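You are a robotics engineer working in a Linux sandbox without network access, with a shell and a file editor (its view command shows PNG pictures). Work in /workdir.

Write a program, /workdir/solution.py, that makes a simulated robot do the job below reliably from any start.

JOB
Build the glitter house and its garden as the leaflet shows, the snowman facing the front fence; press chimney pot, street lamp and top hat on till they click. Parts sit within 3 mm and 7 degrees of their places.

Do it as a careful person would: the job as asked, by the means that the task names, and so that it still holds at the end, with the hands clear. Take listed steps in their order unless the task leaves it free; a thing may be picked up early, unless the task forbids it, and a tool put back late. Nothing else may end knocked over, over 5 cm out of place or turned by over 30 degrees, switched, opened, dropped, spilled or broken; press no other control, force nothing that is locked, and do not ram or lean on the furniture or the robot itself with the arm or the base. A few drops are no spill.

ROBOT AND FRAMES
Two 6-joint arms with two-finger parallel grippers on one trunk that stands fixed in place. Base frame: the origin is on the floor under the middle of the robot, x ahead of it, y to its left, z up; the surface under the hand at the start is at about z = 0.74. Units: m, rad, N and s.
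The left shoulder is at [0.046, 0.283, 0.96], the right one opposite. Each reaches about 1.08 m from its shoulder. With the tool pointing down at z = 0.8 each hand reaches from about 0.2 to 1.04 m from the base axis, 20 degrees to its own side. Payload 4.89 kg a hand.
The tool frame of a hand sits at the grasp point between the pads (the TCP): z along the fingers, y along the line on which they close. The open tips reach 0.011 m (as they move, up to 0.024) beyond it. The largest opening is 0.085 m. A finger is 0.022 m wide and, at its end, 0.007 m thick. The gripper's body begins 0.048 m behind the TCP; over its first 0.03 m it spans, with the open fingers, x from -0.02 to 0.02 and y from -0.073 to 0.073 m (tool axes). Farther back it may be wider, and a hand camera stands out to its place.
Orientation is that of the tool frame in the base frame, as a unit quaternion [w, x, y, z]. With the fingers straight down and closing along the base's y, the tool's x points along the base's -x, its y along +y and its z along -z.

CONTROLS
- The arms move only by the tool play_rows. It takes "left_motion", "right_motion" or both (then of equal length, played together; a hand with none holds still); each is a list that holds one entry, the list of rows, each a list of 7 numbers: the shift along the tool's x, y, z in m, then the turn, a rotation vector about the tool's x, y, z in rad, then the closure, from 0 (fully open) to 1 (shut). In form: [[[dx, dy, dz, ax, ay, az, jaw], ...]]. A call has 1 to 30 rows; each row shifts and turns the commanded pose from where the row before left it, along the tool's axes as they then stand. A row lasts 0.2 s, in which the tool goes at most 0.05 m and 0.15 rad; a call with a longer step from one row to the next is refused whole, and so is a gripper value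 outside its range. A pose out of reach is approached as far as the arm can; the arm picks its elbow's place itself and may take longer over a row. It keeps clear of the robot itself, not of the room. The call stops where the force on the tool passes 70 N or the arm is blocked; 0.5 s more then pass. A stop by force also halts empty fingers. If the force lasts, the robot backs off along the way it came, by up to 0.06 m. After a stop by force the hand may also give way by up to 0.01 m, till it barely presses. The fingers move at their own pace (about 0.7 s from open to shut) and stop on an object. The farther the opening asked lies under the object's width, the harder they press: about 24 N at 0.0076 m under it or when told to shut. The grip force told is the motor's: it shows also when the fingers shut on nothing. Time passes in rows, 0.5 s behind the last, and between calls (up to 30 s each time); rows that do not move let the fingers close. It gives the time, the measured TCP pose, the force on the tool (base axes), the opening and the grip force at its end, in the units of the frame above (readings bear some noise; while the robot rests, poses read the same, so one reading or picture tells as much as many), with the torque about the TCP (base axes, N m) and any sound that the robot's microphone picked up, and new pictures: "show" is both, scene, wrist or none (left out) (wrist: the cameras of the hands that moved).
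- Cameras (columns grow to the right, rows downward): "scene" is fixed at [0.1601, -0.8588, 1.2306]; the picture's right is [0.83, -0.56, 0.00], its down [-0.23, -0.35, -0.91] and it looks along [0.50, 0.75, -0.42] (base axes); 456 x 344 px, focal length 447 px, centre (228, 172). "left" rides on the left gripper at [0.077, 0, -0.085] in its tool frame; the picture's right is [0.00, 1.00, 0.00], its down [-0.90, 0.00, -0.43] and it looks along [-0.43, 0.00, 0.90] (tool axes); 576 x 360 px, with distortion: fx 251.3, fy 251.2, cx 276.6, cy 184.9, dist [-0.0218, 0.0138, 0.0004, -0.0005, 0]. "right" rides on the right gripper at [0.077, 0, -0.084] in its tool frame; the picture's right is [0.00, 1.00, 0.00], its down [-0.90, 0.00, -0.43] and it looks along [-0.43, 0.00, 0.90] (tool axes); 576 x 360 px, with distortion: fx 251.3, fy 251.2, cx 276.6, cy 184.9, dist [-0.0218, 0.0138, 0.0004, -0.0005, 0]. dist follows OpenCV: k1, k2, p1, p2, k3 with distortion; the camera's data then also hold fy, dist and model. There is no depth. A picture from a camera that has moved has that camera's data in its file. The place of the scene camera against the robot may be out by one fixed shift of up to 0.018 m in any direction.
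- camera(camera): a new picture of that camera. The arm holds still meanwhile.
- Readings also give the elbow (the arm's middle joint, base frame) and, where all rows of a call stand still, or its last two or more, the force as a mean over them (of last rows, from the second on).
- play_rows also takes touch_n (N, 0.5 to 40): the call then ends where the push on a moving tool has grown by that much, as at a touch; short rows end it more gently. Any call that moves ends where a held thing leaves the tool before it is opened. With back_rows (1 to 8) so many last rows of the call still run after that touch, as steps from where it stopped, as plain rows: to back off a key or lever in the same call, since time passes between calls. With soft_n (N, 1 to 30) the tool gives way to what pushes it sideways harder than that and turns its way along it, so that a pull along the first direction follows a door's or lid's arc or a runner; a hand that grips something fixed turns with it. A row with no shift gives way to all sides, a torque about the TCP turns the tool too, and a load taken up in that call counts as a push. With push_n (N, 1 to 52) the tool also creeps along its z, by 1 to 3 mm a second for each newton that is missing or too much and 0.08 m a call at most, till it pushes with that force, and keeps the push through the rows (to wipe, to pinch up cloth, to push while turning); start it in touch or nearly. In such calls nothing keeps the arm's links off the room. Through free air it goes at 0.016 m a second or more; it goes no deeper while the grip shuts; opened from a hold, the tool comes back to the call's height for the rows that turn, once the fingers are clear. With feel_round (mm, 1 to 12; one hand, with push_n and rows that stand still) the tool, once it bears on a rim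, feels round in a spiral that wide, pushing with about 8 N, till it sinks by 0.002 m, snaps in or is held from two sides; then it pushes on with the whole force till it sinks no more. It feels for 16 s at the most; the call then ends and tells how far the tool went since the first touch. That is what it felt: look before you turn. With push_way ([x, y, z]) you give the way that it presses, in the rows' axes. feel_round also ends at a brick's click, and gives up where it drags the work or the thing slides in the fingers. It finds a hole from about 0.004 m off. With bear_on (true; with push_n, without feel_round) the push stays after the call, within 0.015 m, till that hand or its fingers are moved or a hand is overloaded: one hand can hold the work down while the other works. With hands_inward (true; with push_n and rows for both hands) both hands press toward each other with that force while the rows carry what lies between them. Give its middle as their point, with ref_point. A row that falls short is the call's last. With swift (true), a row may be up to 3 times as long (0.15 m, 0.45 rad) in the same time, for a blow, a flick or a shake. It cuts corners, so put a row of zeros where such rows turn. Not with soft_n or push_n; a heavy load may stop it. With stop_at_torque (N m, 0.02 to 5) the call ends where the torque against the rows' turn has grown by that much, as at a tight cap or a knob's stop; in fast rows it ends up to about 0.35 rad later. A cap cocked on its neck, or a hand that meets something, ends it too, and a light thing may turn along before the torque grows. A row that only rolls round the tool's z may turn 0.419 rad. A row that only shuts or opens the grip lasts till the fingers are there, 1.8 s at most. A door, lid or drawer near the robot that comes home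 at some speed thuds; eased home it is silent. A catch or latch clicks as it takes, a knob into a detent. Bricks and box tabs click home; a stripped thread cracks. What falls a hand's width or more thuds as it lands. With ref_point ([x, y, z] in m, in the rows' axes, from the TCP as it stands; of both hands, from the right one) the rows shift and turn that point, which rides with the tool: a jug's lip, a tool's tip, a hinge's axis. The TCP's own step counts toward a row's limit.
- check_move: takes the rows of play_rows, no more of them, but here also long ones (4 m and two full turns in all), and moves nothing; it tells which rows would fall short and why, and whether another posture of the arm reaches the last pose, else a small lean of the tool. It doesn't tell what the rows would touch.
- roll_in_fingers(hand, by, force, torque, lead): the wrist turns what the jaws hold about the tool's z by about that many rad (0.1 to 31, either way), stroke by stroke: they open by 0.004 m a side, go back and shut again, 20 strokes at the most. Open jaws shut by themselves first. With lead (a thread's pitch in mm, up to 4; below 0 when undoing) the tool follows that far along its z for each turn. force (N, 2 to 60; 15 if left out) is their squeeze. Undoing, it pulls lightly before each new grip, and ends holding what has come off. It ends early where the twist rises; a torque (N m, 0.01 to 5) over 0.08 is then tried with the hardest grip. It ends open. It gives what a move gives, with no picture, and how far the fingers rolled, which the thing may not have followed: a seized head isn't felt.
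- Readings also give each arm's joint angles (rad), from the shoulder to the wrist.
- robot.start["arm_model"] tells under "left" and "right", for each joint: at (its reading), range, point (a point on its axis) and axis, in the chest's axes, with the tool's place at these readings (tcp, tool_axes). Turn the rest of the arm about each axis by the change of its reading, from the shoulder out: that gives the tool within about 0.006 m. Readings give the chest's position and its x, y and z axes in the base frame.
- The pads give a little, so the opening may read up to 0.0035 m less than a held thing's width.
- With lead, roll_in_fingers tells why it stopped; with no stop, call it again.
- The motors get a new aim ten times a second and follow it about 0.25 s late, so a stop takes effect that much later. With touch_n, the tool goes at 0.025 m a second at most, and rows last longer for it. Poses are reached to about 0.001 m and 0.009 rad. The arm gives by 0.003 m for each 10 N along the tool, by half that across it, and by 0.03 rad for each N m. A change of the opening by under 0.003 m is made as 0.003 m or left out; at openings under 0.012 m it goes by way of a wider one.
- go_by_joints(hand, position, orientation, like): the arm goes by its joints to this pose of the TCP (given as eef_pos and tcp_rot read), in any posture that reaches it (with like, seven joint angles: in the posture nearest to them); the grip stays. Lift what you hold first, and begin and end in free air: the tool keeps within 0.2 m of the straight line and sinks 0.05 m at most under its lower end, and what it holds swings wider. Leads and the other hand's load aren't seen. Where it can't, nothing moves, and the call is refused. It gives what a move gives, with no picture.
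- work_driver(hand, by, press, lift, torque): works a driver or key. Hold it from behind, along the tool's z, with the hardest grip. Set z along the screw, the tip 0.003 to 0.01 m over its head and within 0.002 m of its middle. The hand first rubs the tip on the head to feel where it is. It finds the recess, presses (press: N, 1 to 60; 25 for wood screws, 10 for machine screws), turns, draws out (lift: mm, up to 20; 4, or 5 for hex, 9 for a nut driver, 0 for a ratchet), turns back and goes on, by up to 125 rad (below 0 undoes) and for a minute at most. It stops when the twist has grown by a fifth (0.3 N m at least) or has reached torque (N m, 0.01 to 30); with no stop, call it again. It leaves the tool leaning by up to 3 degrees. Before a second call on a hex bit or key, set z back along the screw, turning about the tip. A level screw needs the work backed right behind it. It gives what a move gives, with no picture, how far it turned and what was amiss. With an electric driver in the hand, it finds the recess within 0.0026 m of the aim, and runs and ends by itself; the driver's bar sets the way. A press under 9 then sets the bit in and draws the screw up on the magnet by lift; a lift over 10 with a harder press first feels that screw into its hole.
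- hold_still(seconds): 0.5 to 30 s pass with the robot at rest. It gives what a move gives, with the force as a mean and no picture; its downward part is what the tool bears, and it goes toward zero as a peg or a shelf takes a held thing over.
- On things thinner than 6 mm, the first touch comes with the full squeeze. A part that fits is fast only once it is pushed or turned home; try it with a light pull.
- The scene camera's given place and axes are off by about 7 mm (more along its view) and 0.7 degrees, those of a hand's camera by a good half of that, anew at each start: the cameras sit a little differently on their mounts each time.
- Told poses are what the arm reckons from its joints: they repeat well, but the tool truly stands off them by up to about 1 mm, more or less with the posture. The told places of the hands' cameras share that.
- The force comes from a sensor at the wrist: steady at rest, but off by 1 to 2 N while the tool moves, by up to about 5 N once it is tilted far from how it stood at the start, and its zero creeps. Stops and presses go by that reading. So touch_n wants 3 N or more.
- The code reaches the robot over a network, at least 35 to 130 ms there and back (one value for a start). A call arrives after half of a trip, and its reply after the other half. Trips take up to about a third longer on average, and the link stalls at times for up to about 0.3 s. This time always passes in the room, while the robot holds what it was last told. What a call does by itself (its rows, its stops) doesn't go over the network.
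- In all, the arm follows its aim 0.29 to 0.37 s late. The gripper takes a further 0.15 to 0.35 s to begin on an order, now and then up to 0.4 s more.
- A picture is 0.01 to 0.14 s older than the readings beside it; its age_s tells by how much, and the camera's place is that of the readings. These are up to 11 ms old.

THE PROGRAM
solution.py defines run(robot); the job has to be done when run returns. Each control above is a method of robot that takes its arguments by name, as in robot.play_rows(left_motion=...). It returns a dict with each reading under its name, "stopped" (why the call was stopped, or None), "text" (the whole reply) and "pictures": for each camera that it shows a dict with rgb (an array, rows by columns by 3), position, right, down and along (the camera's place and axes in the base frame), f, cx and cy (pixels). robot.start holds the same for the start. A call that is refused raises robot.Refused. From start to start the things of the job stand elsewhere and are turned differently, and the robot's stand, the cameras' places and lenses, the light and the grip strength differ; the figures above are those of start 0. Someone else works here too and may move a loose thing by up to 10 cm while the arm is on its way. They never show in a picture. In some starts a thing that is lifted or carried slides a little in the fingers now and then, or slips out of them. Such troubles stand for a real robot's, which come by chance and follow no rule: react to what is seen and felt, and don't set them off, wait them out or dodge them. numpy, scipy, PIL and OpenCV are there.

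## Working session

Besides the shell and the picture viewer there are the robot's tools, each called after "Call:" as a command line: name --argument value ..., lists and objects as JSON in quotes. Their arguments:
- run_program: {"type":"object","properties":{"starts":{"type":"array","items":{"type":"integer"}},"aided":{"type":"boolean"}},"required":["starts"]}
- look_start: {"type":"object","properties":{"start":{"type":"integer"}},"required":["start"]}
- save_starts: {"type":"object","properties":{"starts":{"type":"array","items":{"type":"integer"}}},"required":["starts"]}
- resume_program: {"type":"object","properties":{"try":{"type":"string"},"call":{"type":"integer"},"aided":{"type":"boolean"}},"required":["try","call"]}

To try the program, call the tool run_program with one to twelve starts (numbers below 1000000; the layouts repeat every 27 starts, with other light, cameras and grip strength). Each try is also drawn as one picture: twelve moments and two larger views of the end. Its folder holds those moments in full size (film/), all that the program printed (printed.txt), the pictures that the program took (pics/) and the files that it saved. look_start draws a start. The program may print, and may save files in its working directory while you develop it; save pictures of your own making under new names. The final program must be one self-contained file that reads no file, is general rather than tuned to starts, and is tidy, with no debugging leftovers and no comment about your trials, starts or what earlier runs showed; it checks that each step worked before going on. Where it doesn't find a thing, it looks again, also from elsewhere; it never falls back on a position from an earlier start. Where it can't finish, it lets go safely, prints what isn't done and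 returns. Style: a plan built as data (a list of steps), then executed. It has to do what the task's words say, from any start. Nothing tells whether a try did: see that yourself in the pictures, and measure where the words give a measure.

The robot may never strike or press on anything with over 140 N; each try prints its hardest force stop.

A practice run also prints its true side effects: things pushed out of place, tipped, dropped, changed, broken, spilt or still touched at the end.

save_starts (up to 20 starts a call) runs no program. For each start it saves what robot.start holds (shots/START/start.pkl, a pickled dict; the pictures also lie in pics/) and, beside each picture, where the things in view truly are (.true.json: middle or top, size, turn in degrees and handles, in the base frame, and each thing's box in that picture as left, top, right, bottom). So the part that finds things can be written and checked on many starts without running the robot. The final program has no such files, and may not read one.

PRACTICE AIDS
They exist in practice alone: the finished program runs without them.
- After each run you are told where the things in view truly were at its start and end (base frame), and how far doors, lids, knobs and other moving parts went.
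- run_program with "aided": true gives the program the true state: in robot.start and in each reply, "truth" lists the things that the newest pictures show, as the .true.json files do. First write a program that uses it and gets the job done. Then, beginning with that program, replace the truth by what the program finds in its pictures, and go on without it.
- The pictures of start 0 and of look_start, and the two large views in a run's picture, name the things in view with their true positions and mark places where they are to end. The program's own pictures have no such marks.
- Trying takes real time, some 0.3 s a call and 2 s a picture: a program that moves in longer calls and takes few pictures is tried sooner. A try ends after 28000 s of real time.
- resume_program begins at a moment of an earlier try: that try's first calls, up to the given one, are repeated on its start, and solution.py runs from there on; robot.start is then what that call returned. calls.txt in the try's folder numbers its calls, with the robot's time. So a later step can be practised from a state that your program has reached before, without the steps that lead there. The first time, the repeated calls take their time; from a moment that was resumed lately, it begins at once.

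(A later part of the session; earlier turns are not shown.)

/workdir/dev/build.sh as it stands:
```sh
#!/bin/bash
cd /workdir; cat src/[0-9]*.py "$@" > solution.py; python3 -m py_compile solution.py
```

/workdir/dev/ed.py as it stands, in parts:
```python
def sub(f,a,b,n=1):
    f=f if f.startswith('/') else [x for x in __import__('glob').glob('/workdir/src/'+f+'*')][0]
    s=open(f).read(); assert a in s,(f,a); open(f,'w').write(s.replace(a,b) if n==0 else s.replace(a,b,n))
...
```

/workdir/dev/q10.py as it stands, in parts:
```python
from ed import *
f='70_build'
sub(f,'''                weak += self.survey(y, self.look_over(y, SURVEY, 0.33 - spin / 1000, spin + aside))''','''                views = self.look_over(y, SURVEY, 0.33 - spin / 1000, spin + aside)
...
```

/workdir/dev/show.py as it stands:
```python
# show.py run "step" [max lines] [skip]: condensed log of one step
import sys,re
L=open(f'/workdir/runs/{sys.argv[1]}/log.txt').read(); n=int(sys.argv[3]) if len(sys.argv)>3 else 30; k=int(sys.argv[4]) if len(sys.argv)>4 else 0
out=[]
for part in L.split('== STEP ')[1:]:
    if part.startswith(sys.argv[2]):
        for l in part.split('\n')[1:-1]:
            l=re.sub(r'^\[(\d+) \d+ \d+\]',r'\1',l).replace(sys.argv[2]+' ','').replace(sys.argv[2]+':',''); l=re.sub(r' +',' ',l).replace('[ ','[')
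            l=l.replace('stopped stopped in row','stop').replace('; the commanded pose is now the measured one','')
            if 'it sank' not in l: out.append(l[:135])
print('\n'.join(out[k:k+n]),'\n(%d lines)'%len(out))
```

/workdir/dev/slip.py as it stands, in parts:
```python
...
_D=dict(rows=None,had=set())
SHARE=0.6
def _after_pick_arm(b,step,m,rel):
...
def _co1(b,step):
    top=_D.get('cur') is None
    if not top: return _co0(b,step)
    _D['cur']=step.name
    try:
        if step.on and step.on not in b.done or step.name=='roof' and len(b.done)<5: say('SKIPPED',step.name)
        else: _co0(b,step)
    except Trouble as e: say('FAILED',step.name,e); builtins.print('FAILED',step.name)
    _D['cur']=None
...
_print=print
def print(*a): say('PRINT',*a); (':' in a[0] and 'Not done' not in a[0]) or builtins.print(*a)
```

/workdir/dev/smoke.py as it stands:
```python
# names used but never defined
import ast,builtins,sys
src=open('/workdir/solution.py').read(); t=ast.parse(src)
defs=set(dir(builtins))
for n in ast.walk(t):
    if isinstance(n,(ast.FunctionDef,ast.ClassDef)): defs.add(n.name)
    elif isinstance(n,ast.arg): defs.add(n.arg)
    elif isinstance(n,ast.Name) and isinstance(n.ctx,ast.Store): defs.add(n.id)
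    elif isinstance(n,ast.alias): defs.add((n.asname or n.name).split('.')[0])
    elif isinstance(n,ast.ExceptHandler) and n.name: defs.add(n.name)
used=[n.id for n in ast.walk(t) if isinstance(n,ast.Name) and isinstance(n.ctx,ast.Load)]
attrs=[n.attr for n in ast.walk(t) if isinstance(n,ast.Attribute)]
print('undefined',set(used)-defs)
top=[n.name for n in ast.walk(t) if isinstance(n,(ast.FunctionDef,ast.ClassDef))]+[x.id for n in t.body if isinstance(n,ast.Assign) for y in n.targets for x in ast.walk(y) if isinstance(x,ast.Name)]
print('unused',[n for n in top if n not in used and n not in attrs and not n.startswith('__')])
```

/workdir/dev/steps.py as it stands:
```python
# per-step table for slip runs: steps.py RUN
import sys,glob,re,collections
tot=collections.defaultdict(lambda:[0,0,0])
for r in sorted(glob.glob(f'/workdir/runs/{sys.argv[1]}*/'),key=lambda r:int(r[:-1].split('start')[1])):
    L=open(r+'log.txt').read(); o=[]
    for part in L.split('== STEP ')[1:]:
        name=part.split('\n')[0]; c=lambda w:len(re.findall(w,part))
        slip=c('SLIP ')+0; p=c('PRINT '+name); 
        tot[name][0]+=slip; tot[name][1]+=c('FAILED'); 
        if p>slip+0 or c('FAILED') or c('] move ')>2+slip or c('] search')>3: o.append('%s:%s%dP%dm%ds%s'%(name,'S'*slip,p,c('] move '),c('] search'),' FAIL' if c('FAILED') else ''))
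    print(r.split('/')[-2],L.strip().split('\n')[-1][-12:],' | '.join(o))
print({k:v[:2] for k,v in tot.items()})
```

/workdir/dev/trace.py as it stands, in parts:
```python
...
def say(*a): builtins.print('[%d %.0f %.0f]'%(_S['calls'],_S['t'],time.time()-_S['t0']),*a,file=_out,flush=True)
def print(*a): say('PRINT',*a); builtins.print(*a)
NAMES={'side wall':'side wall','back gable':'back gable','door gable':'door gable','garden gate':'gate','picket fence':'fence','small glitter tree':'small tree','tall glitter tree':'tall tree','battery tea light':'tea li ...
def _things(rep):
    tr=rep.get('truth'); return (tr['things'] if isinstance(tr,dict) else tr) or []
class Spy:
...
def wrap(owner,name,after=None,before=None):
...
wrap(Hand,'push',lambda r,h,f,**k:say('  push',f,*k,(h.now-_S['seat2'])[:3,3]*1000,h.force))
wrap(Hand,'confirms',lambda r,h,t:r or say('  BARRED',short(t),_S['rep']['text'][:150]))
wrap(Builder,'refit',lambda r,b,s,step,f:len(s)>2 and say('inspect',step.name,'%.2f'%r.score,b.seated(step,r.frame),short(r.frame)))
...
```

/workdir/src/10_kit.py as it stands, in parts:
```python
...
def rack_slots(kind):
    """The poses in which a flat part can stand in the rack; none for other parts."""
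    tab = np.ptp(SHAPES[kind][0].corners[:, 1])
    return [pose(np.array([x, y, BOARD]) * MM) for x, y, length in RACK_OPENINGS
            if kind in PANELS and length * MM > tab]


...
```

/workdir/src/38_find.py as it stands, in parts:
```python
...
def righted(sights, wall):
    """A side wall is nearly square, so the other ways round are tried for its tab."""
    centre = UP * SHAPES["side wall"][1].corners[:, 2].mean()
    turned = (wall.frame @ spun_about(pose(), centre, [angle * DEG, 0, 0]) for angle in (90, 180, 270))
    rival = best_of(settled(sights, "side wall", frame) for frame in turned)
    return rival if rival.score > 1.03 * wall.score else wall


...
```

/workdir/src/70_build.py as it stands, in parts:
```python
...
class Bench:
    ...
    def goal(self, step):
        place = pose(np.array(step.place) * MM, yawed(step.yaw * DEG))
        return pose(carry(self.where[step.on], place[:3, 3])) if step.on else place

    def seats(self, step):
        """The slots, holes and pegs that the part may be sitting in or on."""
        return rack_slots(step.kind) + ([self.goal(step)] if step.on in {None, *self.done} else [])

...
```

```bash
cd /workdir/dev && cat > q13.py <<'E'
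from ed import *
sub('70_build','''        return rack_slots(step.kind) + ([self.goal(step)] if step.on in {None, *self.done} else [])''','''        return rack_slots(step.kind) + ([self.goal(step)] if step.on in {None, *self.where} else [])''')
f='/workdir/dev/slip.py'
sub(f,'SHARE=0.6','SHARE=0.7\nclass Hopeless(Exception): pass')
sub(f,"except Trouble as e: say('FAILED'","except (Trouble,Hopeless) as e: say('FAILED'")
sub(f,"_D['cur']=step.name\n","_D['cur']=step.name; _D['miss']=0\n")
sub(f,"def print(*a): say('PRINT',*a); (':' in a[0] and 'Not done' not in a[0]) or builtins.print(*a)","""def print(*a):
    say('PRINT',*a); (':' in a[0] and 'Not done' not in a[0]) or builtins.print(*a)
    _D['miss']=_D.get('miss',0)+1 if 'last seen' in a[0] or 'no room' in a[0] else 0
    if _D['miss']>3: raise Hopeless('hopeless')""")
f='/workdir/dev/trace.py'
sub(f,"wrap(Hand,'confirms'","wrap(Hand,'reach_down',lambda r,h,w:say('  down',(h.now-_S['rd'])[:3,3]*1000),lambda h,w:_S.update(rd=h.now))\nwrap(Hand,'confirms'")
E
./py q13.py; cd .. && dev/build.sh && cd dev && ./py smoke.py; cd .. && dev/build.sh dev/trace.py dev/slip.py
df -h /workdir | tail -1; du -sh runs
```

```text
undefined set()
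unused ['run']
/dev/vda        252G  9.2G   72G  12% /
7.7G	runs
```

Call:
run_program --starts '[0,2,4,5,7,9,11,13,15,18,20,23]' --aided true

```text
start 0: the program ran to its end; ended at 3318 s after 1505 calls; force stops 0; side effects: none; picture: runs/029_start0/film.png
truly, at the start (base frame, m): side wall middle [0.736, 0.205, 0.778], turned -90.0 degrees; side wall middle [0.666, 0.205, 0.778], turned -90.0 degrees; back gable middle [0.736, 0.112, 0.798], turned -90.0 degrees; door gable middle [0.666, 0.112, 0.798], turned -90.0 degrees; garden gate middle [0.596, 0.112, 0.772], turned -90.0 degrees; picket fence middle [0.596, 0.205, 0.769], turned -90.0 degrees; picket fence middle [0.596, 0.29, 0.769], turned -90.0 degrees; picket fence middle [0.666, 0.29, 0.769], turned -90.0 degrees; picket fence middle [0.736, 0.29, 0.769], turned -90.0 degrees; small glitter tree middle [0.534, -0.44, 0.777], turned -29.0 degrees; small glitter tree middle [0.733, -0.536, 0.768], turned -26.0 degrees; tall glitter tree middle [0.792, -0.415, 0.767], turned -75.0 degrees; battery tea light middle [0.604, -0.28, 0.769], turned 149.0 degrees; glitter roof middle [0.708, -0.322, 0.788], turned -90.0 degrees; snowman middle [0.601, -0.36, 0.778], turned -90.0 degrees; chimney pot middle [0.773, -0.374, 0.748], turned 173.0 degrees
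truly, at the end (base frame, m): side wall middle [0.699, -0.097, 0.782], turned 0.0 degrees; back gable middle [0.728, -0.062, 0.802], turned -90.0 degrees; door gable middle [0.669, -0.062, 0.802], turned 90.0 degrees; garden gate middle [0.594, -0.062, 0.776], turned -90.0 degrees; picket fence middle [0.594, -0.175, 0.773], turned -90.0 degrees; picket fence middle [0.594, -0.008, 0.773], turned 90.0 degrees; picket fence middle [0.594, -0.116, 0.773], turned 90.0 degrees; picket fence middle [0.63, -0.219, 0.773], turned 180.0 degrees; small glitter tree middle [0.654, 0.003, 0.781], turned -107.0 degrees; small glitter tree middle [0.722, -0.202, 0.781], turned 84.0 degrees; tall glitter tree middle [0.722, -0.142, 0.787], turned 60.0 degrees; glitter roof middle [0.699, -0.062, 0.842], turned 90.0 degrees; snowman middle [0.655, -0.168, 0.782], turned -89.0 degrees; chimney pot middle [0.699, -0.062, 0.882], turned 162.0 degrees; street lamp middle [0.63, -0.106, 0.799], turned -168.0 degrees; top hat middle [0.655, -0.168, 0.813], turned -114.0 degrees
The house and its garden are built.

start 2: the program ran to its end; ended at 2513 s after 1008 calls; force stops 0; side effects: none; picture: runs/029_start2/film.png
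truly, at the start (base frame, m): side wall middle [0.736, 0.405, 0.778], turned -90.0 degrees; side wall middle [0.666, 0.405, 0.778], turned -90.0 degrees; back gable middle [0.736, 0.312, 0.798], turned -90.0 degrees; door gable middle [0.666, 0.312, 0.798], turned -90.0 degrees; garden gate middle [0.596, 0.312, 0.772], turned -90.0 degrees; picket fence middle [0.596, 0.405, 0.769], turned -90.0 degrees; picket fence middle [0.596, 0.49, 0.769], turned -90.0 degrees; picket fence middle [0.666, 0.49, 0.769], turned -90.0 degrees; picket fence middle [0.736, 0.49, 0.769], turned -90.0 degrees; small glitter tree middle [0.666, -0.23, 0.777], turned -90.0 degrees; small glitter tree middle [0.552, -0.277, 0.777], turned -95.0 degrees; tall glitter tree middle [0.736, -0.23, 0.783], turned -90.0 degrees; battery tea light middle [0.575, -0.066, 0.769], turned -179.0 degrees; glitter roof middle [0.708, -0.122, 0.788], turned -90.0 degrees; snowman middle [0.601, -0.16, 0.778], turned -90.0 degrees; chimney pot middle [0.549, -0.162, 0.757], turned -26.0 degrees
truly, at the end (base frame, m): side wall middle [0.749, 0.152, 0.765], turned -146.0 degrees; back gable middle [0.729, 0.138, 0.816], turned -92.0 degrees; garden gate middle [0.596, 0.14, 0.776], turned -90.0 degrees; picket fence middle [0.596, 0.027, 0.773], turned -90.0 degrees; picket fence middle [0.597, 0.194, 0.773], turned -89.0 degrees; picket fence middle [0.597, 0.086, 0.773], turned 90.0 degrees; picket fence middle [0.632, -0.017, 0.773], turned 180.0 degrees; small glitter tree middle [0.657, 0.206, 0.781], turned -47.0 degrees; small glitter tree middle [0.724, 0.0, 0.781], turned -46.0 degrees; tall glitter tree middle [0.725, 0.06, 0.787], turned -55.0 degrees; glitter roof middle [0.708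, -0.122, 0.788], turned -90.0 degrees; snowman middle [0.657, 0.034, 0.782], turned -93.0 degrees; chimney pot middle [0.549, -0.162, 0.757], turned -26.0 degrees; street lamp middle [0.633, 0.096, 0.799], turned -134.0 degrees; top hat middle [0.657, 0.034, 0.813], turned -20.0 degrees; half-made scrapbook page middle [0.64, -0.595, 0.74], its own corners [[0.556, -0.53, 0.74], [0.574, -0.679, 0.74], [0.723, -0.661, 0.74], [0.705, -0.512, 0.74]], 100% lying open
FAILED right wall
Not done: right wall, roof, chimney pot

start 4: the program ran to its end; ended at 4052 s after 1605 calls; force stops 0; side effects: none; picture: runs/029_start4/film.png
truly, at the start (base frame, m): side wall middle [0.736, 0.255, 0.778], turned -90.0 degrees; side wall middle [0.666, 0.255, 0.778], turned -90.0 degrees; back gable middle [0.736, 0.162, 0.798], turned -90.0 degrees; door gable middle [0.666, 0.162, 0.798], turned -90.0 degrees; garden gate middle [0.596, 0.162, 0.772], turned -90.0 degrees; picket fence middle [0.596, 0.255, 0.769], turned -90.0 degrees; picket fence middle [0.596, 0.34, 0.769], turned -90.0 degrees; picket fence middle [0.666, 0.34, 0.769], turned -90.0 degrees; picket fence middle [0.736, 0.34, 0.769], turned -90.0 degrees; small glitter tree middle [0.666, -0.38, 0.777], turned -90.0 degrees; small glitter tree middle [0.581, -0.489, 0.768], turned 86.0 degrees; tall glitter tree middle [0.73, -0.486, 0.774], turned 38.0 degrees; battery tea light middle [0.582, -0.245, 0.769], turned 141.0 degrees; glitter roof middle [0.702, -0.266, 0.788], turned -73.0 degrees; snowman middle [0.601, -0.31, 0.778], turned -90.0 degrees; chimney pot middle [0.534, -0.175, 0.757], turned 29.0 degrees
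truly, at the end (base frame, m): side wall middle [0.701, -0.045, 0.782], turned 0.0 degrees; back gable middle [0.732, -0.01, 0.802], turned -90.0 degrees; door gable middle [0.672, -0.01, 0.802], turned -90.0 degrees; garden gate middle [0.597, -0.011, 0.776], turned 90.0 degrees; picket fence middle [0.597, -0.123, 0.773], turned -90.0 degrees; picket fence middle [0.597, -0.064, 0.773], turned -90.0 degrees; picket fence middle [0.597, 0.044, 0.773], turned 90.0 degrees; picket fence middle [0.633, -0.167, 0.773], turned -180.0 degrees; small glitter tree middle [0.726, -0.15, 0.781], turned -48.0 degrees; small glitter tree middle [0.657, 0.056, 0.781], turned 22.0 degrees; tall glitter tree middle [0.725, -0.09, 0.787], turned 40.0 degrees; glitter roof middle [0.702, -0.266, 0.788], turned -73.0 degrees; snowman middle [0.657, -0.117, 0.782], turned -91.0 degrees; chimney pot middle [0.534, -0.175, 0.757], turned 29.0 degrees; street lamp middle [0.633, -0.054, 0.799], turned -153.0 degrees; top hat middle [0.787, -0.352, 0.749], turned 91.0 degrees
FAILED left wall
FAILED top hat
Not done: left wall, roof, chimney pot, top hat

start 5: the program ran to its end; ended at 2413 s after 1033 calls; force stops 0; side effects: none; picture: runs/029_start5/film.png
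truly, at the start (base frame, m): side wall middle [0.736, 0.355, 0.778], turned -90.0 degrees; side wall middle [0.666, 0.355, 0.778], turned -90.0 degrees; back gable middle [0.736, 0.262, 0.798], turned -90.0 degrees; door gable middle [0.666, 0.262, 0.798], turned -90.0 degrees; garden gate middle [0.596, 0.262, 0.772], turned -90.0 degrees; picket fence middle [0.596, 0.355, 0.769], turned -90.0 degrees; picket fence middle [0.596, 0.44, 0.769], turned -90.0 degrees; picket fence middle [0.666, 0.44, 0.769], turned -90.0 degrees; picket fence middle [0.736, 0.44, 0.769], turned -90.0 degrees; small glitter tree middle [0.666, -0.28, 0.777], turned -90.0 degrees; small glitter tree middle [0.538, -0.237, 0.777], turned -73.0 degrees; tall glitter tree middle [0.625, -0.353, 0.783], turned 48.0 degrees; battery tea light middle [0.566, -0.153, 0.769], turned -54.0 degrees; glitter roof middle [0.708, -0.172, 0.788], turned -90.0 degrees; snowman middle [0.601, -0.21, 0.778], turned -90.0 degrees; chimney pot middle [0.638, -0.217, 0.757], turned 23.0 degrees
truly, at the end (base frame, m): side wall middle [0.701, 0.055, 0.782], turned 0.0 degrees; back gable middle [0.731, 0.089, 0.802], turned -90.0 degrees; door gable middle [0.671, 0.089, 0.802], turned -90.0 degrees; garden gate middle [0.597, 0.089, 0.776], turned -90.0 degrees; picket fence middle [0.597, -0.024, 0.773], turned -90.0 degrees; picket fence middle [0.597, 0.035, 0.773], turned 90.0 degrees; picket fence middle [0.597, 0.143, 0.773], turned -90.0 degrees; picket fence middle [0.633, -0.068, 0.773], turned 180.0 degrees; small glitter tree middle [0.725, -0.051, 0.781], turned -28.0 degrees; small glitter tree middle [0.657, 0.155, 0.781], turned 173.0 degrees; tall glitter tree middle [0.725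, 0.009, 0.787], turned 139.0 degrees; glitter roof middle [0.701, 0.089, 0.842], turned 90.0 degrees; snowman middle [0.657, -0.017, 0.782], turned -91.0 degrees; chimney pot middle [0.701, 0.089, 0.882], turned -29.0 degrees; street lamp middle [0.633, 0.045, 0.799], turned 155.0 degrees; top hat middle [0.657, -0.017, 0.813], turned -70.0 degrees
The house and its garden are built.

start 7: the program ran to its end; ended at 3603 s after 1573 calls; force stops 0; side effects: none; picture: runs/029_start7/film.png
truly, at the start (base frame, m): side wall middle [0.686, 0.205, 0.778], turned -90.0 degrees; side wall middle [0.616, 0.205, 0.778], turned -90.0 degrees; back gable middle [0.686, 0.112, 0.798], turned -90.0 degrees; door gable middle [0.616, 0.112, 0.798], turned -90.0 degrees; garden gate middle [0.546, 0.112, 0.772], turned -90.0 degrees; picket fence middle [0.546, 0.205, 0.769], turned -90.0 degrees; picket fence middle [0.546, 0.29, 0.769], turned -90.0 degrees; picket fence middle [0.616, 0.29, 0.769], turned -90.0 degrees; picket fence middle [0.686, 0.29, 0.769], turned -90.0 degrees; small glitter tree middle [0.498, -0.338, 0.777], turned -15.0 degrees; small glitter tree middle [0.482, -0.489, 0.777], turned 0.0 degrees; tall glitter tree middle [0.686, -0.43, 0.783], turned -90.0 degrees; battery tea light middle [0.551, -0.292, 0.769], turned -90.0 degrees; glitter roof middle [0.658, -0.322, 0.788], turned -90.0 degrees; snowman middle [0.557, -0.346, 0.778], turned -177.0 degrees; chimney pot middle [0.517, -0.438, 0.757], turned -117.0 degrees
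truly, at the end (base frame, m): side wall middle [0.686, 0.109, 0.778], turned -90.0 degrees; side wall middle [0.651, -0.095, 0.782], turned 0.0 degrees; back gable middle [0.681, -0.06, 0.802], turned -90.0 degrees; door gable middle [0.621, -0.061, 0.802], turned -90.0 degrees; garden gate middle [0.547, -0.061, 0.776], turned 90.0 degrees; picket fence middle [0.547, -0.173, 0.773], turned -90.0 degrees; picket fence middle [0.547, -0.006, 0.773], turned -90.0 degrees; picket fence middle [0.547, -0.115, 0.773], turned 90.0 degrees; picket fence middle [0.583, -0.217, 0.773], turned -180.0 degrees; small glitter tree middle [0.607, 0.005, 0.781], turned -54.0 degrees; small glitter tree middle [0.675, -0.2, 0.781], turned 50.0 degrees; tall glitter tree middle [0.675, -0.141, 0.787], turned -152.0 degrees; glitter roof middle [0.658, -0.322, 0.788], turned -90.0 degrees; snowman middle [0.607, -0.167, 0.782], turned -90.0 degrees; chimney pot middle [0.517, -0.438, 0.757], turned -117.0 degrees; street lamp middle [0.583, -0.104, 0.799], turned 80.0 degrees
FAILED left wall
Not done: left wall, roof, chimney pot

start 9: the program ran to its end; ended at 2303 s after 937 calls; force stops 0; side effects: none; picture: runs/029_start9/film.png
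truly, at the start (base frame, m): side wall middle [0.736, 0.305, 0.778], turned -90.0 degrees; side wall middle [0.666, 0.305, 0.778], turned -90.0 degrees; back gable middle [0.736, 0.212, 0.798], turned -90.0 degrees; door gable middle [0.666, 0.212, 0.798], turned -90.0 degrees; garden gate middle [0.596, 0.212, 0.772], turned -90.0 degrees; picket fence middle [0.596, 0.305, 0.769], turned -90.0 degrees; picket fence middle [0.596, 0.39, 0.769], turned -90.0 degrees; picket fence middle [0.666, 0.39, 0.769], turned -90.0 degrees; picket fence middle [0.736, 0.39, 0.769], turned -90.0 degrees; small glitter tree middle [0.533, -0.198, 0.777], turned -97.0 degrees; small glitter tree middle [0.54, -0.308, 0.777], turned 34.0 degrees; tall glitter tree middle [0.729, -0.437, 0.774], turned 180.0 degrees; battery tea light middle [0.608, -0.206, 0.769], turned -25.0 degrees; glitter roof middle [0.708, -0.222, 0.788], turned -90.0 degrees; snowman middle [0.601, -0.26, 0.778], turned -90.0 degrees; chimney pot middle [0.558, -0.403, 0.757], turned -4.0 degrees
truly, at the end (base frame, m): side wall middle [0.702, 0.005, 0.782], turned 0.0 degrees; back gable middle [0.732, 0.04, 0.802], turned -90.0 degrees; door gable middle [0.672, 0.04, 0.802], turned -90.0 degrees; garden gate middle [0.598, 0.039, 0.776], turned 90.0 degrees; picket fence middle [0.598, -0.015, 0.773], turned 90.0 degrees; picket fence middle [0.598, 0.093, 0.773], turned 90.0 degrees; picket fence middle [0.598, -0.074, 0.773], turned 90.0 degrees; picket fence middle [0.634, -0.118, 0.773], turned 180.0 degrees; small glitter tree middle [0.726, -0.101, 0.781], turned -48.0 degrees; small glitter tree middle [0.658, 0.106, 0.781], turned -25.0 degrees; tall glitter tree middle [0.726, -0.041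, 0.787], turned 5.0 degrees; glitter roof middle [0.702, 0.04, 0.842], turned 90.0 degrees; snowman middle [0.658, -0.066, 0.782], turned -90.0 degrees; chimney pot middle [0.702, 0.04, 0.882], turned -30.0 degrees; street lamp middle [0.634, -0.005, 0.799], turned 108.0 degrees; top hat middle [0.658, -0.066, 0.813], turned -73.0 degrees
The house and its garden are built.

start 11: the program ran to its end; ended at 3246 s after 1317 calls; force stops 0; side effects: none; picture: runs/029_start11/film.png
truly, at the start (base frame, m): side wall middle [0.586, 0.355, 0.778], turned -90.0 degrees; side wall middle [0.516, 0.355, 0.778], turned -90.0 degrees; back gable middle [0.586, 0.262, 0.798], turned -90.0 degrees; door gable middle [0.516, 0.262, 0.798], turned -90.0 degrees; garden gate middle [0.446, 0.262, 0.772], turned -90.0 degrees; picket fence middle [0.446, 0.355, 0.769], turned -90.0 degrees; picket fence middle [0.446, 0.44, 0.769], turned -90.0 degrees; picket fence middle [0.516, 0.44, 0.769], turned -90.0 degrees; picket fence middle [0.586, 0.44, 0.769], turned -90.0 degrees; small glitter tree middle [0.516, -0.28, 0.777], turned -90.0 degrees; small glitter tree middle [0.509, -0.362, 0.777], turned 93.0 degrees; tall glitter tree middle [0.456, -0.361, 0.783], turned -2.0 degrees; battery tea light middle [0.418, -0.128, 0.769], turned 171.0 degrees; glitter roof middle [0.558, -0.172, 0.788], turned -90.0 degrees; snowman middle [0.451, -0.21, 0.778], turned -90.0 degrees; chimney pot middle [0.614, -0.398, 0.747], turned -174.0 degrees
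truly, at the end (base frame, m): side wall middle [0.55, 0.056, 0.782], turned 0.0 degrees; back gable middle [0.58, 0.09, 0.802], turned -90.0 degrees; door gable middle [0.521, 0.091, 0.802], turned 90.0 degrees; garden gate middle [0.446, 0.09, 0.776], turned -90.0 degrees; picket fence middle [0.446, -0.023, 0.773], turned -90.0 degrees; picket fence middle [0.446, 0.144, 0.773], turned 90.0 degrees; picket fence middle [0.446, 0.036, 0.773], turned 90.0 degrees; picket fence middle [0.482, -0.067, 0.773], turned 180.0 degrees; small glitter tree middle [0.574, -0.049, 0.781], turned -45.0 degrees; small glitter tree middle [0.506, 0.156, 0.781], turned 2.0 degrees; tall glitter tree middle [0.574, 0.011, 0.787], turned 96.0 degrees; glitter roof middle [0.551, 0.09, 0.842], turned 90.0 degrees; snowman middle [0.506, -0.016, 0.782], turned -90.0 degrees; chimney pot middle [0.551, 0.09, 0.882], turned -126.0 degrees; street lamp middle [0.482, 0.046, 0.799], turned 27.0 degrees; top hat middle [0.506, -0.016, 0.813], turned 141.0 degrees
The house and its garden are built.

start 13: the program ran to its end; ended at 2534 s after 1195 calls; force stops 0; side effects: none; picture: runs/029_start13/film.png
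truly, at the start (base frame, m): side wall middle [0.636, 0.305, 0.778], turned -90.0 degrees; side wall middle [0.566, 0.305, 0.778], turned -90.0 degrees; back gable middle [0.636, 0.212, 0.798], turned -90.0 degrees; door gable middle [0.566, 0.212, 0.798], turned -90.0 degrees; garden gate middle [0.496, 0.212, 0.772], turned -90.0 degrees; picket fence middle [0.496, 0.305, 0.769], turned -90.0 degrees; picket fence middle [0.496, 0.39, 0.769], turned -90.0 degrees; picket fence middle [0.566, 0.39, 0.769], turned -90.0 degrees; picket fence middle [0.636, 0.39, 0.769], turned -90.0 degrees; small glitter tree middle [0.474, -0.419, 0.777], turned 59.0 degrees; small glitter tree middle [0.528, -0.407, 0.777], turned -84.0 degrees; tall glitter tree middle [0.636, -0.33, 0.783], turned -90.0 degrees; battery tea light middle [0.455, -0.197, 0.769], turned -173.0 degrees; glitter roof middle [0.608, -0.222, 0.788], turned -90.0 degrees; snowman middle [0.509, -0.272, 0.778], turned 52.0 degrees; chimney pot middle [0.451, -0.342, 0.757], turned 26.0 degrees
truly, at the end (base frame, m): side wall middle [0.6, 0.005, 0.782], turned 0.0 degrees; back gable middle [0.63, 0.04, 0.802], turned -90.0 degrees; door gable middle [0.57, 0.04, 0.802], turned -90.0 degrees; garden gate middle [0.496, 0.04, 0.776], turned 90.0 degrees; picket fence middle [0.496, -0.074, 0.773], turned 90.0 degrees; picket fence middle [0.496, -0.015, 0.773], turned 90.0 degrees; picket fence middle [0.496, 0.094, 0.773], turned -90.0 degrees; picket fence middle [0.532, -0.117, 0.773], turned 180.0 degrees; small glitter tree middle [0.556, 0.106, 0.781], turned 106.0 degrees; small glitter tree middle [0.624, -0.1, 0.781], turned -45.0 degrees; tall glitter tree middle [0.624, -0.041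, 0.787], turned 60.0 degrees; glitter roof middle [0.6, 0.04, 0.842], turned 90.0 degrees; snowman middle [0.557, -0.066, 0.782], turned -91.0 degrees; chimney pot middle [0.6, 0.04, 0.882], turned 135.0 degrees; street lamp middle [0.532, -0.005, 0.799], turned -75.0 degrees; top hat middle [0.557, -0.066, 0.813], turned 141.0 degrees
The house and its garden are built.

start 15: the program ran to its end; ended at 2832 s after 1182 calls; force stops 0; side effects: none; picture: runs/029_start15/film.png
truly, at the start (base frame, m): side wall middle [0.636, 0.405, 0.778], turned -90.0 degrees; side wall middle [0.566, 0.405, 0.778], turned -90.0 degrees; back gable middle [0.636, 0.312, 0.798], turned -90.0 degrees; door gable middle [0.566, 0.312, 0.798], turned -90.0 degrees; garden gate middle [0.496, 0.312, 0.772], turned -90.0 degrees; picket fence middle [0.496, 0.405, 0.769], turned -90.0 degrees; picket fence middle [0.496, 0.49, 0.769], turned -90.0 degrees; picket fence middle [0.566, 0.49, 0.769], turned -90.0 degrees; picket fence middle [0.636, 0.49, 0.769], turned -90.0 degrees; small glitter tree middle [0.444, -0.109, 0.777], turned -122.0 degrees; small glitter tree middle [0.432, -0.018, 0.777], turned 109.0 degrees; tall glitter tree middle [0.471, -0.299, 0.783], turned -109.0 degrees; battery tea light middle [0.501, -0.092, 0.769], turned -90.0 degrees; glitter roof middle [0.608, -0.122, 0.788], turned -90.0 degrees; snowman middle [0.501, -0.16, 0.778], turned -90.0 degrees; chimney pot middle [0.43, -0.216, 0.757], turned 17.0 degrees
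truly, at the end (base frame, m): side wall middle [0.6, 0.106, 0.782], turned -180.0 degrees; back gable middle [0.63, 0.141, 0.802], turned -90.0 degrees; door gable middle [0.57, 0.14, 0.802], turned -90.0 degrees; garden gate middle [0.496, 0.14, 0.776], turned -90.0 degrees; picket fence middle [0.496, 0.027, 0.773], turned 90.0 degrees; picket fence middle [0.496, 0.194, 0.773], turned 90.0 degrees; picket fence middle [0.496, 0.086, 0.773], turned 90.0 degrees; picket fence middle [0.532, -0.017, 0.773], turned -180.0 degrees; small glitter tree middle [0.556, 0.206, 0.781], turned 151.0 degrees; small glitter tree middle [0.625, 0.0, 0.781], turned 144.0 degrees; tall glitter tree middle [0.624, 0.061, 0.787], turned -15.0 degrees; glitter roof middle [0.601, 0.14, 0.842], turned 90.0 degrees; snowman middle [0.556, 0.034, 0.782], turned -92.0 degrees; chimney pot middle [0.601, 0.14, 0.882], turned 126.0 degrees; street lamp middle [0.532, 0.096, 0.799], turned 157.0 degrees; top hat middle [0.556, 0.034, 0.813], turned 24.0 degrees
The house and its garden are built.

start 18: the program ran to its end; ended at 2552 s after 1137 calls; force stops 0; side effects: none; picture: runs/029_start18/film.png
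truly, at the start (base frame, m): side wall middle [0.736, 0.255, 0.778], turned -90.0 degrees; side wall middle [0.666, 0.255, 0.778], turned -90.0 degrees; back gable middle [0.736, 0.162, 0.798], turned -90.0 degrees; door gable middle [0.666, 0.162, 0.798], turned -90.0 degrees; garden gate middle [0.596, 0.162, 0.772], turned -90.0 degrees; picket fence middle [0.596, 0.255, 0.769], turned -90.0 degrees; picket fence middle [0.596, 0.34, 0.769], turned -90.0 degrees; picket fence middle [0.666, 0.34, 0.769], turned -90.0 degrees; picket fence middle [0.736, 0.34, 0.769], turned -90.0 degrees; small glitter tree middle [0.547, -0.389, 0.777], turned -112.0 degrees; small glitter tree middle [0.594, -0.55, 0.753], turned 157.0 degrees; tall glitter tree middle [0.736, -0.38, 0.783], turned -90.0 degrees; battery tea light middle [0.601, -0.242, 0.769], turned -90.0 degrees; glitter roof middle [0.708, -0.272, 0.788], turned -90.0 degrees; snowman middle [0.601, -0.31, 0.778], turned -90.0 degrees; chimney pot middle [0.692, -0.445, 0.757], turned -143.0 degrees
truly, at the end (base frame, m): side wall middle [0.7, -0.044, 0.782], turned 0.0 degrees; back gable middle [0.73, -0.009, 0.802], turned -90.0 degrees; door gable middle [0.67, -0.009, 0.802], turned -90.0 degrees; garden gate middle [0.596, -0.01, 0.776], turned 90.0 degrees; picket fence middle [0.596, -0.122, 0.773], turned 90.0 degrees; picket fence middle [0.596, 0.045, 0.773], turned 90.0 degrees; picket fence middle [0.596, -0.064, 0.773], turned -90.0 degrees; picket fence middle [0.632, -0.166, 0.773], turned -180.0 degrees; small glitter tree middle [0.725, -0.149, 0.781], turned -66.0 degrees; small glitter tree middle [0.656, 0.057, 0.781], turned -106.0 degrees; tall glitter tree middle [0.725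, -0.089, 0.787], turned -5.0 degrees; glitter roof middle [0.699, -0.009, 0.842], turned 90.0 degrees; snowman middle [0.657, -0.116, 0.782], turned -90.0 degrees; chimney pot middle [0.699, -0.009, 0.882], turned -144.0 degrees; street lamp middle [0.632, -0.053, 0.799], turned -119.0 degrees; top hat middle [0.657, -0.116, 0.813], turned -155.0 degrees
The house and its garden are built.

start 20: the program ran to its end; ended at 4145 s after 1570 calls; force stops 0; side effects: none; picture: runs/029_start20/film.png
truly, at the start (base frame, m): side wall middle [0.686, 0.355, 0.778], turned -90.0 degrees; side wall middle [0.616, 0.355, 0.778], turned -90.0 degrees; back gable middle [0.686, 0.262, 0.798], turned -90.0 degrees; door gable middle [0.616, 0.262, 0.798], turned -90.0 degrees; garden gate middle [0.546, 0.262, 0.772], turned -90.0 degrees; picket fence middle [0.546, 0.355, 0.769], turned -90.0 degrees; picket fence middle [0.546, 0.44, 0.769], turned -90.0 degrees; picket fence middle [0.616, 0.44, 0.769], turned -90.0 degrees; picket fence middle [0.686, 0.44, 0.769], turned -90.0 degrees; small glitter tree middle [0.484, -0.102, 0.777], turned 96.0 degrees; small glitter tree middle [0.504, -0.31, 0.777], turned 18.0 degrees; tall glitter tree middle [0.494, -0.244, 0.783], turned -15.0 degrees; battery tea light middle [0.551, -0.142, 0.769], turned -90.0 degrees; glitter roof middle [0.658, -0.172, 0.788], turned -90.0 degrees; snowman middle [0.551, -0.21, 0.778], turned -90.0 degrees; chimney pot middle [0.724, -0.372, 0.748], turned 77.0 degrees
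truly, at the end (base frame, m): side wall middle [0.65, 0.055, 0.782], turned 0.0 degrees; side wall middle [0.65, 0.124, 0.782], turned 0.0 degrees; back gable middle [0.68, 0.089, 0.802], turned -90.0 degrees; door gable middle [0.62, 0.089, 0.802], turned -90.0 degrees; garden gate middle [0.546, 0.09, 0.776], turned 90.0 degrees; picket fence middle [0.546, -0.023, 0.773], turned -90.0 degrees; picket fence middle [0.546, 0.144, 0.773], turned -90.0 degrees; picket fence middle [0.546, 0.036, 0.773], turned -90.0 degrees; picket fence middle [0.582, -0.067, 0.773], turned 180.0 degrees; small glitter tree middle [0.674, -0.05, 0.781], turned 139.0 degrees; small glitter tree middle [0.606, 0.156, 0.781], turned 8.0 degrees; tall glitter tree middle [0.674, 0.009, 0.787], turned -72.0 degrees; battery tea light middle [0.539, -0.117, 0.768], turned 34.0 degrees; glitter roof middle [0.657, -0.172, 0.788], turned -90.0 degrees; snowman middle [0.58, -0.117, 0.762], turned -17.0 degrees; chimney pot middle [0.724, -0.372, 0.748], turned 77.0 degrees
FAILED tea light
FAILED snowman
Not done: tea light, roof, chimney pot, snowman, top hat

start 23: the program ran to its end; ended at 2445 s after 1105 calls; force stops 0; side effects: none; picture: runs/029_start23/film.png
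truly, at the start (base frame, m): side wall middle [0.736, 0.205, 0.778], turned -90.0 degrees; side wall middle [0.666, 0.205, 0.778], turned -90.0 degrees; back gable middle [0.736, 0.112, 0.798], turned -90.0 degrees; door gable middle [0.666, 0.112, 0.798], turned -90.0 degrees; garden gate middle [0.596, 0.112, 0.772], turned -90.0 degrees; picket fence middle [0.596, 0.205, 0.769], turned -90.0 degrees; picket fence middle [0.596, 0.29, 0.769], turned -90.0 degrees; picket fence middle [0.666, 0.29, 0.769], turned -90.0 degrees; picket fence middle [0.736, 0.29, 0.769], turned -90.0 degrees; small glitter tree middle [0.555, -0.539, 0.768], turned -137.0 degrees; small glitter tree middle [0.539, -0.469, 0.777], turned -120.0 degrees; tall glitter tree middle [0.736, -0.43, 0.783], turned -90.0 degrees; battery tea light middle [0.619, -0.301, 0.769], turned -130.0 degrees; glitter roof middle [0.724, -0.329, 0.788], turned 1.0 degrees; snowman middle [0.594, -0.394, 0.778], turned 52.0 degrees; chimney pot middle [0.551, -0.361, 0.757], turned 144.0 degrees
truly, at the end (base frame, m): side wall middle [0.7, -0.095, 0.782], turned -180.0 degrees; back gable middle [0.729, -0.061, 0.802], turned -90.0 degrees; door gable middle [0.669, -0.061, 0.802], turned -90.0 degrees; garden gate middle [0.595, -0.061, 0.776], turned 90.0 degrees; picket fence middle [0.596, -0.174, 0.773], turned -90.0 degrees; picket fence middle [0.596, -0.007, 0.773], turned -90.0 degrees; picket fence middle [0.595, -0.115, 0.773], turned 90.0 degrees; picket fence middle [0.632, -0.218, 0.773], turned -180.0 degrees; small glitter tree middle [0.656, 0.005, 0.781], turned 165.0 degrees; small glitter tree middle [0.723, -0.201, 0.781], turned -78.0 degrees; tall glitter tree middle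 [0.724, -0.141, 0.787], turned -60.0 degrees; glitter roof middle [0.699, -0.061, 0.842], turned 90.0 degrees; snowman middle [0.656, -0.167, 0.782], turned -89.0 degrees; chimney pot middle [0.699, -0.061, 0.882], turned 150.0 degrees; street lamp middle [0.632, -0.105, 0.799], turned 180.0 degrees; top hat middle [0.656, -0.167, 0.813], turned 50.0 degrees
The house and its garden are built.
```

```bash
cd /workdir/dev; grep -c "SLIP " ../runs/029_*/log.txt | awk -F: '{s+=$2} END {print s" slips"}'; ./py steps.py 029 | cut -c1-420; ./py q1.py | grep ^029 | cut -c5-125 | awk '{print}' | sed 's/ \+/ /g' | grep -v " t0 y-\?[0-9]*$" 
```

```text
114 slips
029_start0 ] END 354 MB right fence:S3P4m5s | middle fence:S1P4m1s | left fence:1P3m1s
029_start2 ] END 374 MB right wall:S5P1m7s FAIL | left wall:S1P5m1s | back gable:1P2m0s | side fence:S3P2m4s
029_start4 ] END 336 MB left wall:S1P14m1s FAIL | door gable:1P2m0s | street lamp:1P2m0s | snowman:0P0m6s | snowman:0P0m0s FAIL | left fence:S4P2m21s
029_start5 ] END 335 MB back gable:1P2m1s
029_start7 ] END 371 MB left wall:S1P14m1s FAIL | gate:S6P6m3s | left fence:S3P5m9s
029_start9 ] END 343 MB 
029_start11 ] END 358 MB left wall:S2P5m1s | middle fence:S4P6m11s
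029_start13 ] END 371 MB roof:1P2m0s | left tree:S1P4m1s | middle fence:S1P4m1s
029_start15 ] END 349 MB tea light:S1P3m9s | door gable:1P2m1s | middle fence:S2P4m2s | side fence:1P2m1s
029_start18 ] END 333 MB top hat:1P0m0s | snowman:0P1m7s
029_start20 ] END 352 MB tea light:S6P2m33s FAIL | snowman:S14P12m34s FAIL | middle fence:1P2m1s
029_start23 ] END 375 MB side fence:S2P4m2s
{'tea light': [3, 1], 'right wall': [7, 1], 'left wall': [8, 2], 'door gable': [6, 0], 'back gable': [3, 0], 'roof': [6, 0], 'chimney pot': [6, 0], 'tall tree': [4, 0], 'back tree': [5, 0], 'left tree': [9, 0], 'street lamp': [7, 0], 'snowman': [7, 2], 'top hat': [5, 0], 'gate': [9, 0], 'right fence': [8, 0], 'middle fence': [9, 0], 'left fence': [7, 0], 'side fence': [5, 0]}
0 wall t90 z-1.3 c 0.8 L 0 0 -> [ 40 385.2 1 ] t90 | 54.0 t125 y-91
0 fence t109 z0.5 c 1.4 L 9 10 -> [-61.9 250 1 ] t90 | 56.0 t90 y89
11 wall t90 z-1.3 c 0.8 L 0 0 -> [-30 385.2 1 ] t90 | 54.0 t125 y-91
11 wall t125 z13.5 c 3.2 L 65 60 -> [40 64.5 -9 ] t0 | T 54.0 t90 y-2
11 wall t90 z2.5 c 2.2 L 40 50 -> [40 64.5 -9 ] t0 | T 54.0 it found no way in
11 fence t111 z2.1 c 0.9 L 21 0 -> [ -30 -341.1 1 ] t90 | 55.9 t90 y-0
11 fence t90 z-1.3 c 1.3 L 40 50 -> [ 5 202 -13.] t0 | the arm was blocked (forearm o
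11 fence t90 z-1.4 c 1.4 L 40 50 -> [ 5 202 -13.] t0 | the arm was blocked (forearm o
13 gate t65 z-9.4 c 1.8 L 37 10 -> [-57.4 202 1 ] t90 | 45.9 t90 y-90
13 fence t90 z-1.2 c 0.7 L 0 0 -> [-61.9 202 1 ] t90 | 55.9 t90 y-90
15 wall t90 z2.8 c 2.2 L 30 60 -> [40 64.5 -9 ] t0 | T 54.0 t90 y1
15 fence t108 z3. c 1.1 L 20 0 -> [ -30 -341.1 1 ] t90 | T 56.0 the part left the left hand
4 gate t90 z2.6 c 1.2 L 0 0 -> [-30 392.4 1 ] t90 | 45.8 t90 y180
7 gate t58 z-14.7 c 1.1 L 9 50 -> [-64 30 -9.] t0 | the fingers closed to 39 mm
7 gate t58 z-15. c 1.2 L 9 50 -> [-64 30 -9.] t0 | the fingers closed to 39 mm
7 gate t125 z10.8 c 0.9 L 35 0 -> [-57.4 202 1 ] t90 | the fingers closed to 39 mm
7 fence t90 z-1.1 c 0.9 L 1 0 -> [-30 396.9 1 ] t90 | 53.9 t32 y-63
7 fence t111 z8.4 c 2.0 L 61 50 -> [ 75 202 -13.] t0 | 53.6 t fence NONE
```

```bash
cd /workdir/dev && ./py show.py 029_start2 "right wall" 22 0 | cut -c1-120; ./py show.py 029_start4 "left wall" 30 0 | cut -c1-120;  ./py show.py 029_start7 "left wall" 22 0 | cut -c1-120
```

```text
96 close v32 0.61 [74.8 294.6 -13. ] t0 y-0 err [-1.3 0.9 0.1] tilt 0.0/0.0 yaw -0.0
98 move 0.3 take 0.1 lean 0 open 23 leave 0.1 lean 0 open 21 to [40. -4.5 -9. ] t0 y90
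105 picked gap 4.8 f 21
107 heard thud
109 SLIP [42.2 16.9 167. ] t180 y-174 
111 MOVEFAIL [-0. -0.3 -0.7] 0.4716439017617726 [0.3 0.8 0.3] [39.7 -4.5 167.7] t180 y180
111 PRINT the part left the left hand
121 search v36 0.56 [84.3 39.1 -0.7] t51 y176
126 close v40 0.75 [62. 71.4 19.1] t90 y176 err [-1.1 1.8 -0.8] tilt 90.0/90.0 yaw -89.7
126 PRINT there is no room to take it
133 close v43 0.73 [61.6 71.5 19. ] t90 y177 err [-1.3 1.8 -0.8] tilt 90.0/90.0 yaw -89.5
133 PRINT there is no room to take it
141 search v46 0.02 None
150 search v49 0.02 None
159 search v53 0.03 None
165 search v57 0.42 [29.2 -7.4 61.6] t141 y-161
170 close v60 NONE
170 search v57 0.26 [38.7 -8.4 41.9] t124 y-157
175 close v62 NONE
175 PRINT it is not where it was last seen
185 search v65 0.54 [38.8 48.8 35.8] t129 y175
190 close v69 0.70 [61.9 71.1 19. ] t90 y176 err [-1.1 1.4 -0.9] tilt 90.0/90.0 yaw -89.7 
(24 lines)
157 close v47 0.60 [5. 295.1 -13. ] t0 y0 err [0.6 -1.5 0.6] tilt 0.0/0.0 yaw -0.1
159 move 0.3 take 0.1 lean 0 open 23 leave 0.1 lean 0 open 21 to [40. 64.5 -9. ] t0 y90
166 picked gap 4.9 f 20
168 heard thud
170 SLIP [24.9 163.3 162.2] t180 y141 
172 MOVEFAIL [-8.1 49.5 -2.9] 19.401705235203497 [0.6 -0.4 -0.3] [39.8 64.5 166.6] t180 y180
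172 PRINT the part left the left hand
182 search v51 0.75 [34.6 216.9 2.1] t39 y168
187 close v55 0.72 [34.7 216.6 3.2] t40 y167 err [-0.3 -1.6 0.1] tilt 39.7/40.0 yaw -15.3
193 close v57 door gable 0.75 [6.6 202.7 -14.4] t5 y0 err [0.9 -1.8 -1.5] tilt 5.2/4.0 yaw 0.3
198 close v59 back gable 0.58 [75.1 202.1 -13. ] t0 y-0 err [0.6 -1.6 0.1] tilt 0.0/0.0 yaw -0.1
200 move 0.3 take 0.1 lean 0 open 23 leave 0.2 lean 0 open 21 to [75. 202. -13.] t0 y0
206 picked gap 4.9 f 19
211 touch [-0. 0.2 7.9] [0.2 -0.8 0.2]
212 push 8 [0.3 0.1 -0.2] [-2.5 0.6 10.4]
222 close v63 0.73 [34.8 216.5 3. ] t39 y167 err [-0.1 -1.5 0.2] tilt 39.0/40.0 yaw -15.1
227 close v65 door gable 0.74 [5.5 201.8 -14.8] t4 y1 err [0.4 -2.2 -1.8] tilt 4.3/4.0 yaw 0.5
232 close v67 back gable 0.59 [75.1 201.8 -13. ] t0 y-0 err [0.6 -1.9 0.1] tilt 0.0/0.0 yaw -0.1
234 move 0.3 take 0.1 lean 0 open 23 leave 0.2 lean 0 open 21 to [75. 202. -13.] t0 y0
240 picked gap 4.9 f 20
245 touch [-0.2 0.2 0.2] [0.9 -0.6 -0.2]
254 close v71 0.72 [35. 216.3 3. ] t39 y167 err [0.1 -1.6 0.2] tilt 39.1/40.0 yaw -15.2
259 close v73 door gable 0.74 [5.3 201.9 -14.6] t4 y0 err [0.4 -2.2 -1.6] tilt 4.1/4.0 yaw 0.2
264 close v75 back gable 0.62 [75.1 202.1 -13. ] t0 y-0 err [0.6 -1.6 0.1] tilt 0.0/0.0 yaw -0.1
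266 move 0.3 take 0.1 lean 0 open 23 leave 0.2 lean 0 open 21 to [75. 202. -13.] t0 y0
273 picked gap 4.9 f 20
278 touch [-0.1 0.3 0.2] [1.7 -0.5 0.2]
287 close v79 0.68 [35.1 216.5 3.1] t39 y167 err [0.2 -1.6 0.1] tilt 39.3/40.0 yaw -15.2
293 close v81 door gable 0.74 [5.9 202.3 -14.6] t4 y0 err [0.7 -2. -1.7] tilt 4.4/4.0 yaw 0.1
298 close v83 back gable 0.63 [75. 202.3 -13. ] t0 y-0 err [0.6 -1.4 0.1] tilt 0.0/0.0 yaw -0.1 
(89 lines)
145 close v44 0.64 [74.5 295.6 -13. ] t0 y-0 err [0. -1.3 0.8] tilt 0.0/0.0 yaw -0.2
147 move 0.3 take 0.1 lean 0 open 23 leave 0.1 lean 0 open 21 to [40. 64.5 -9. ] t0 y90
154 picked gap 4.9 f 33
156 heard thud
158 SLIP [57.5 180.1 161.8] t180 y-135 
160 MOVEFAIL [10.5 65.7 -3.9] 25.59924921183106 [-0.1 0.9 0.2] [40.4 64.5 166.8] t180 y180
160 PRINT the part left the left hand
168 search v48 0.45 [50. 217.2 2.9] t35 y21
173 close v51 0.66 [43.7 219.2 5.1] t43 y18 err [-0.6 -0.1 1.1] tilt 42.9/42.0 yaw 20.0
178 close v53 back gable 0.63 [72.8 201.6 -13.5] t5 y-0 err [-1.3 -1.5 -0.4] tilt 4.5/3.0 yaw -0.3
184 close v55 door gable 0.69 [4.7 202.2 -13. ] t0 y0 err [-0.1 -1.4 0.3] tilt 0.0/0.0 yaw -0.2
186 move 0.3 take 0.1 lean 0 open 23 leave 0.2 lean 0 open 21 to [5. 202. -13.] t0 y0
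192 picked gap 4.9 f 33
197 touch [0.4 -0.1 -0.1] [-0.1 0.4 0.9]
205 close v59 0.70 [43.1 217.1 3.6] t42 y15 err [-0.6 -0.9 0.9] tilt 42.0/42.0 yaw 16.7
210 close v61 back gable 0.54 [75.5 202.1 -13. ] t0 y-0 err [-2.3 -1.7 0.3] tilt 0.0/4.0 yaw -0.2
215 close v63 door gable 0.70 [4.6 202.3 -13. ] t0 y-0 err [-0.2 -1.3 0.3] tilt 0.0/0.0 yaw -0.2
217 move 0.3 take 0.1 lean 0 open 23 leave 0.2 lean 0 open 21 to [5. 202. -13.] t0 y0
223 picked gap 4.9 f 34
228 touch [-0. -0.2 8.4] [-0.3 0.1 0.6]
229 push 8 [-0.1 -0.3 0.1] [-1.8 -0.6 11. ]
238 close v67 0.75 [42.8 217. 3.7] t43 y15 err [-0.7 -1.2 0.9] tilt 42.6/42.0 yaw 16.8 
(88 lines)
```

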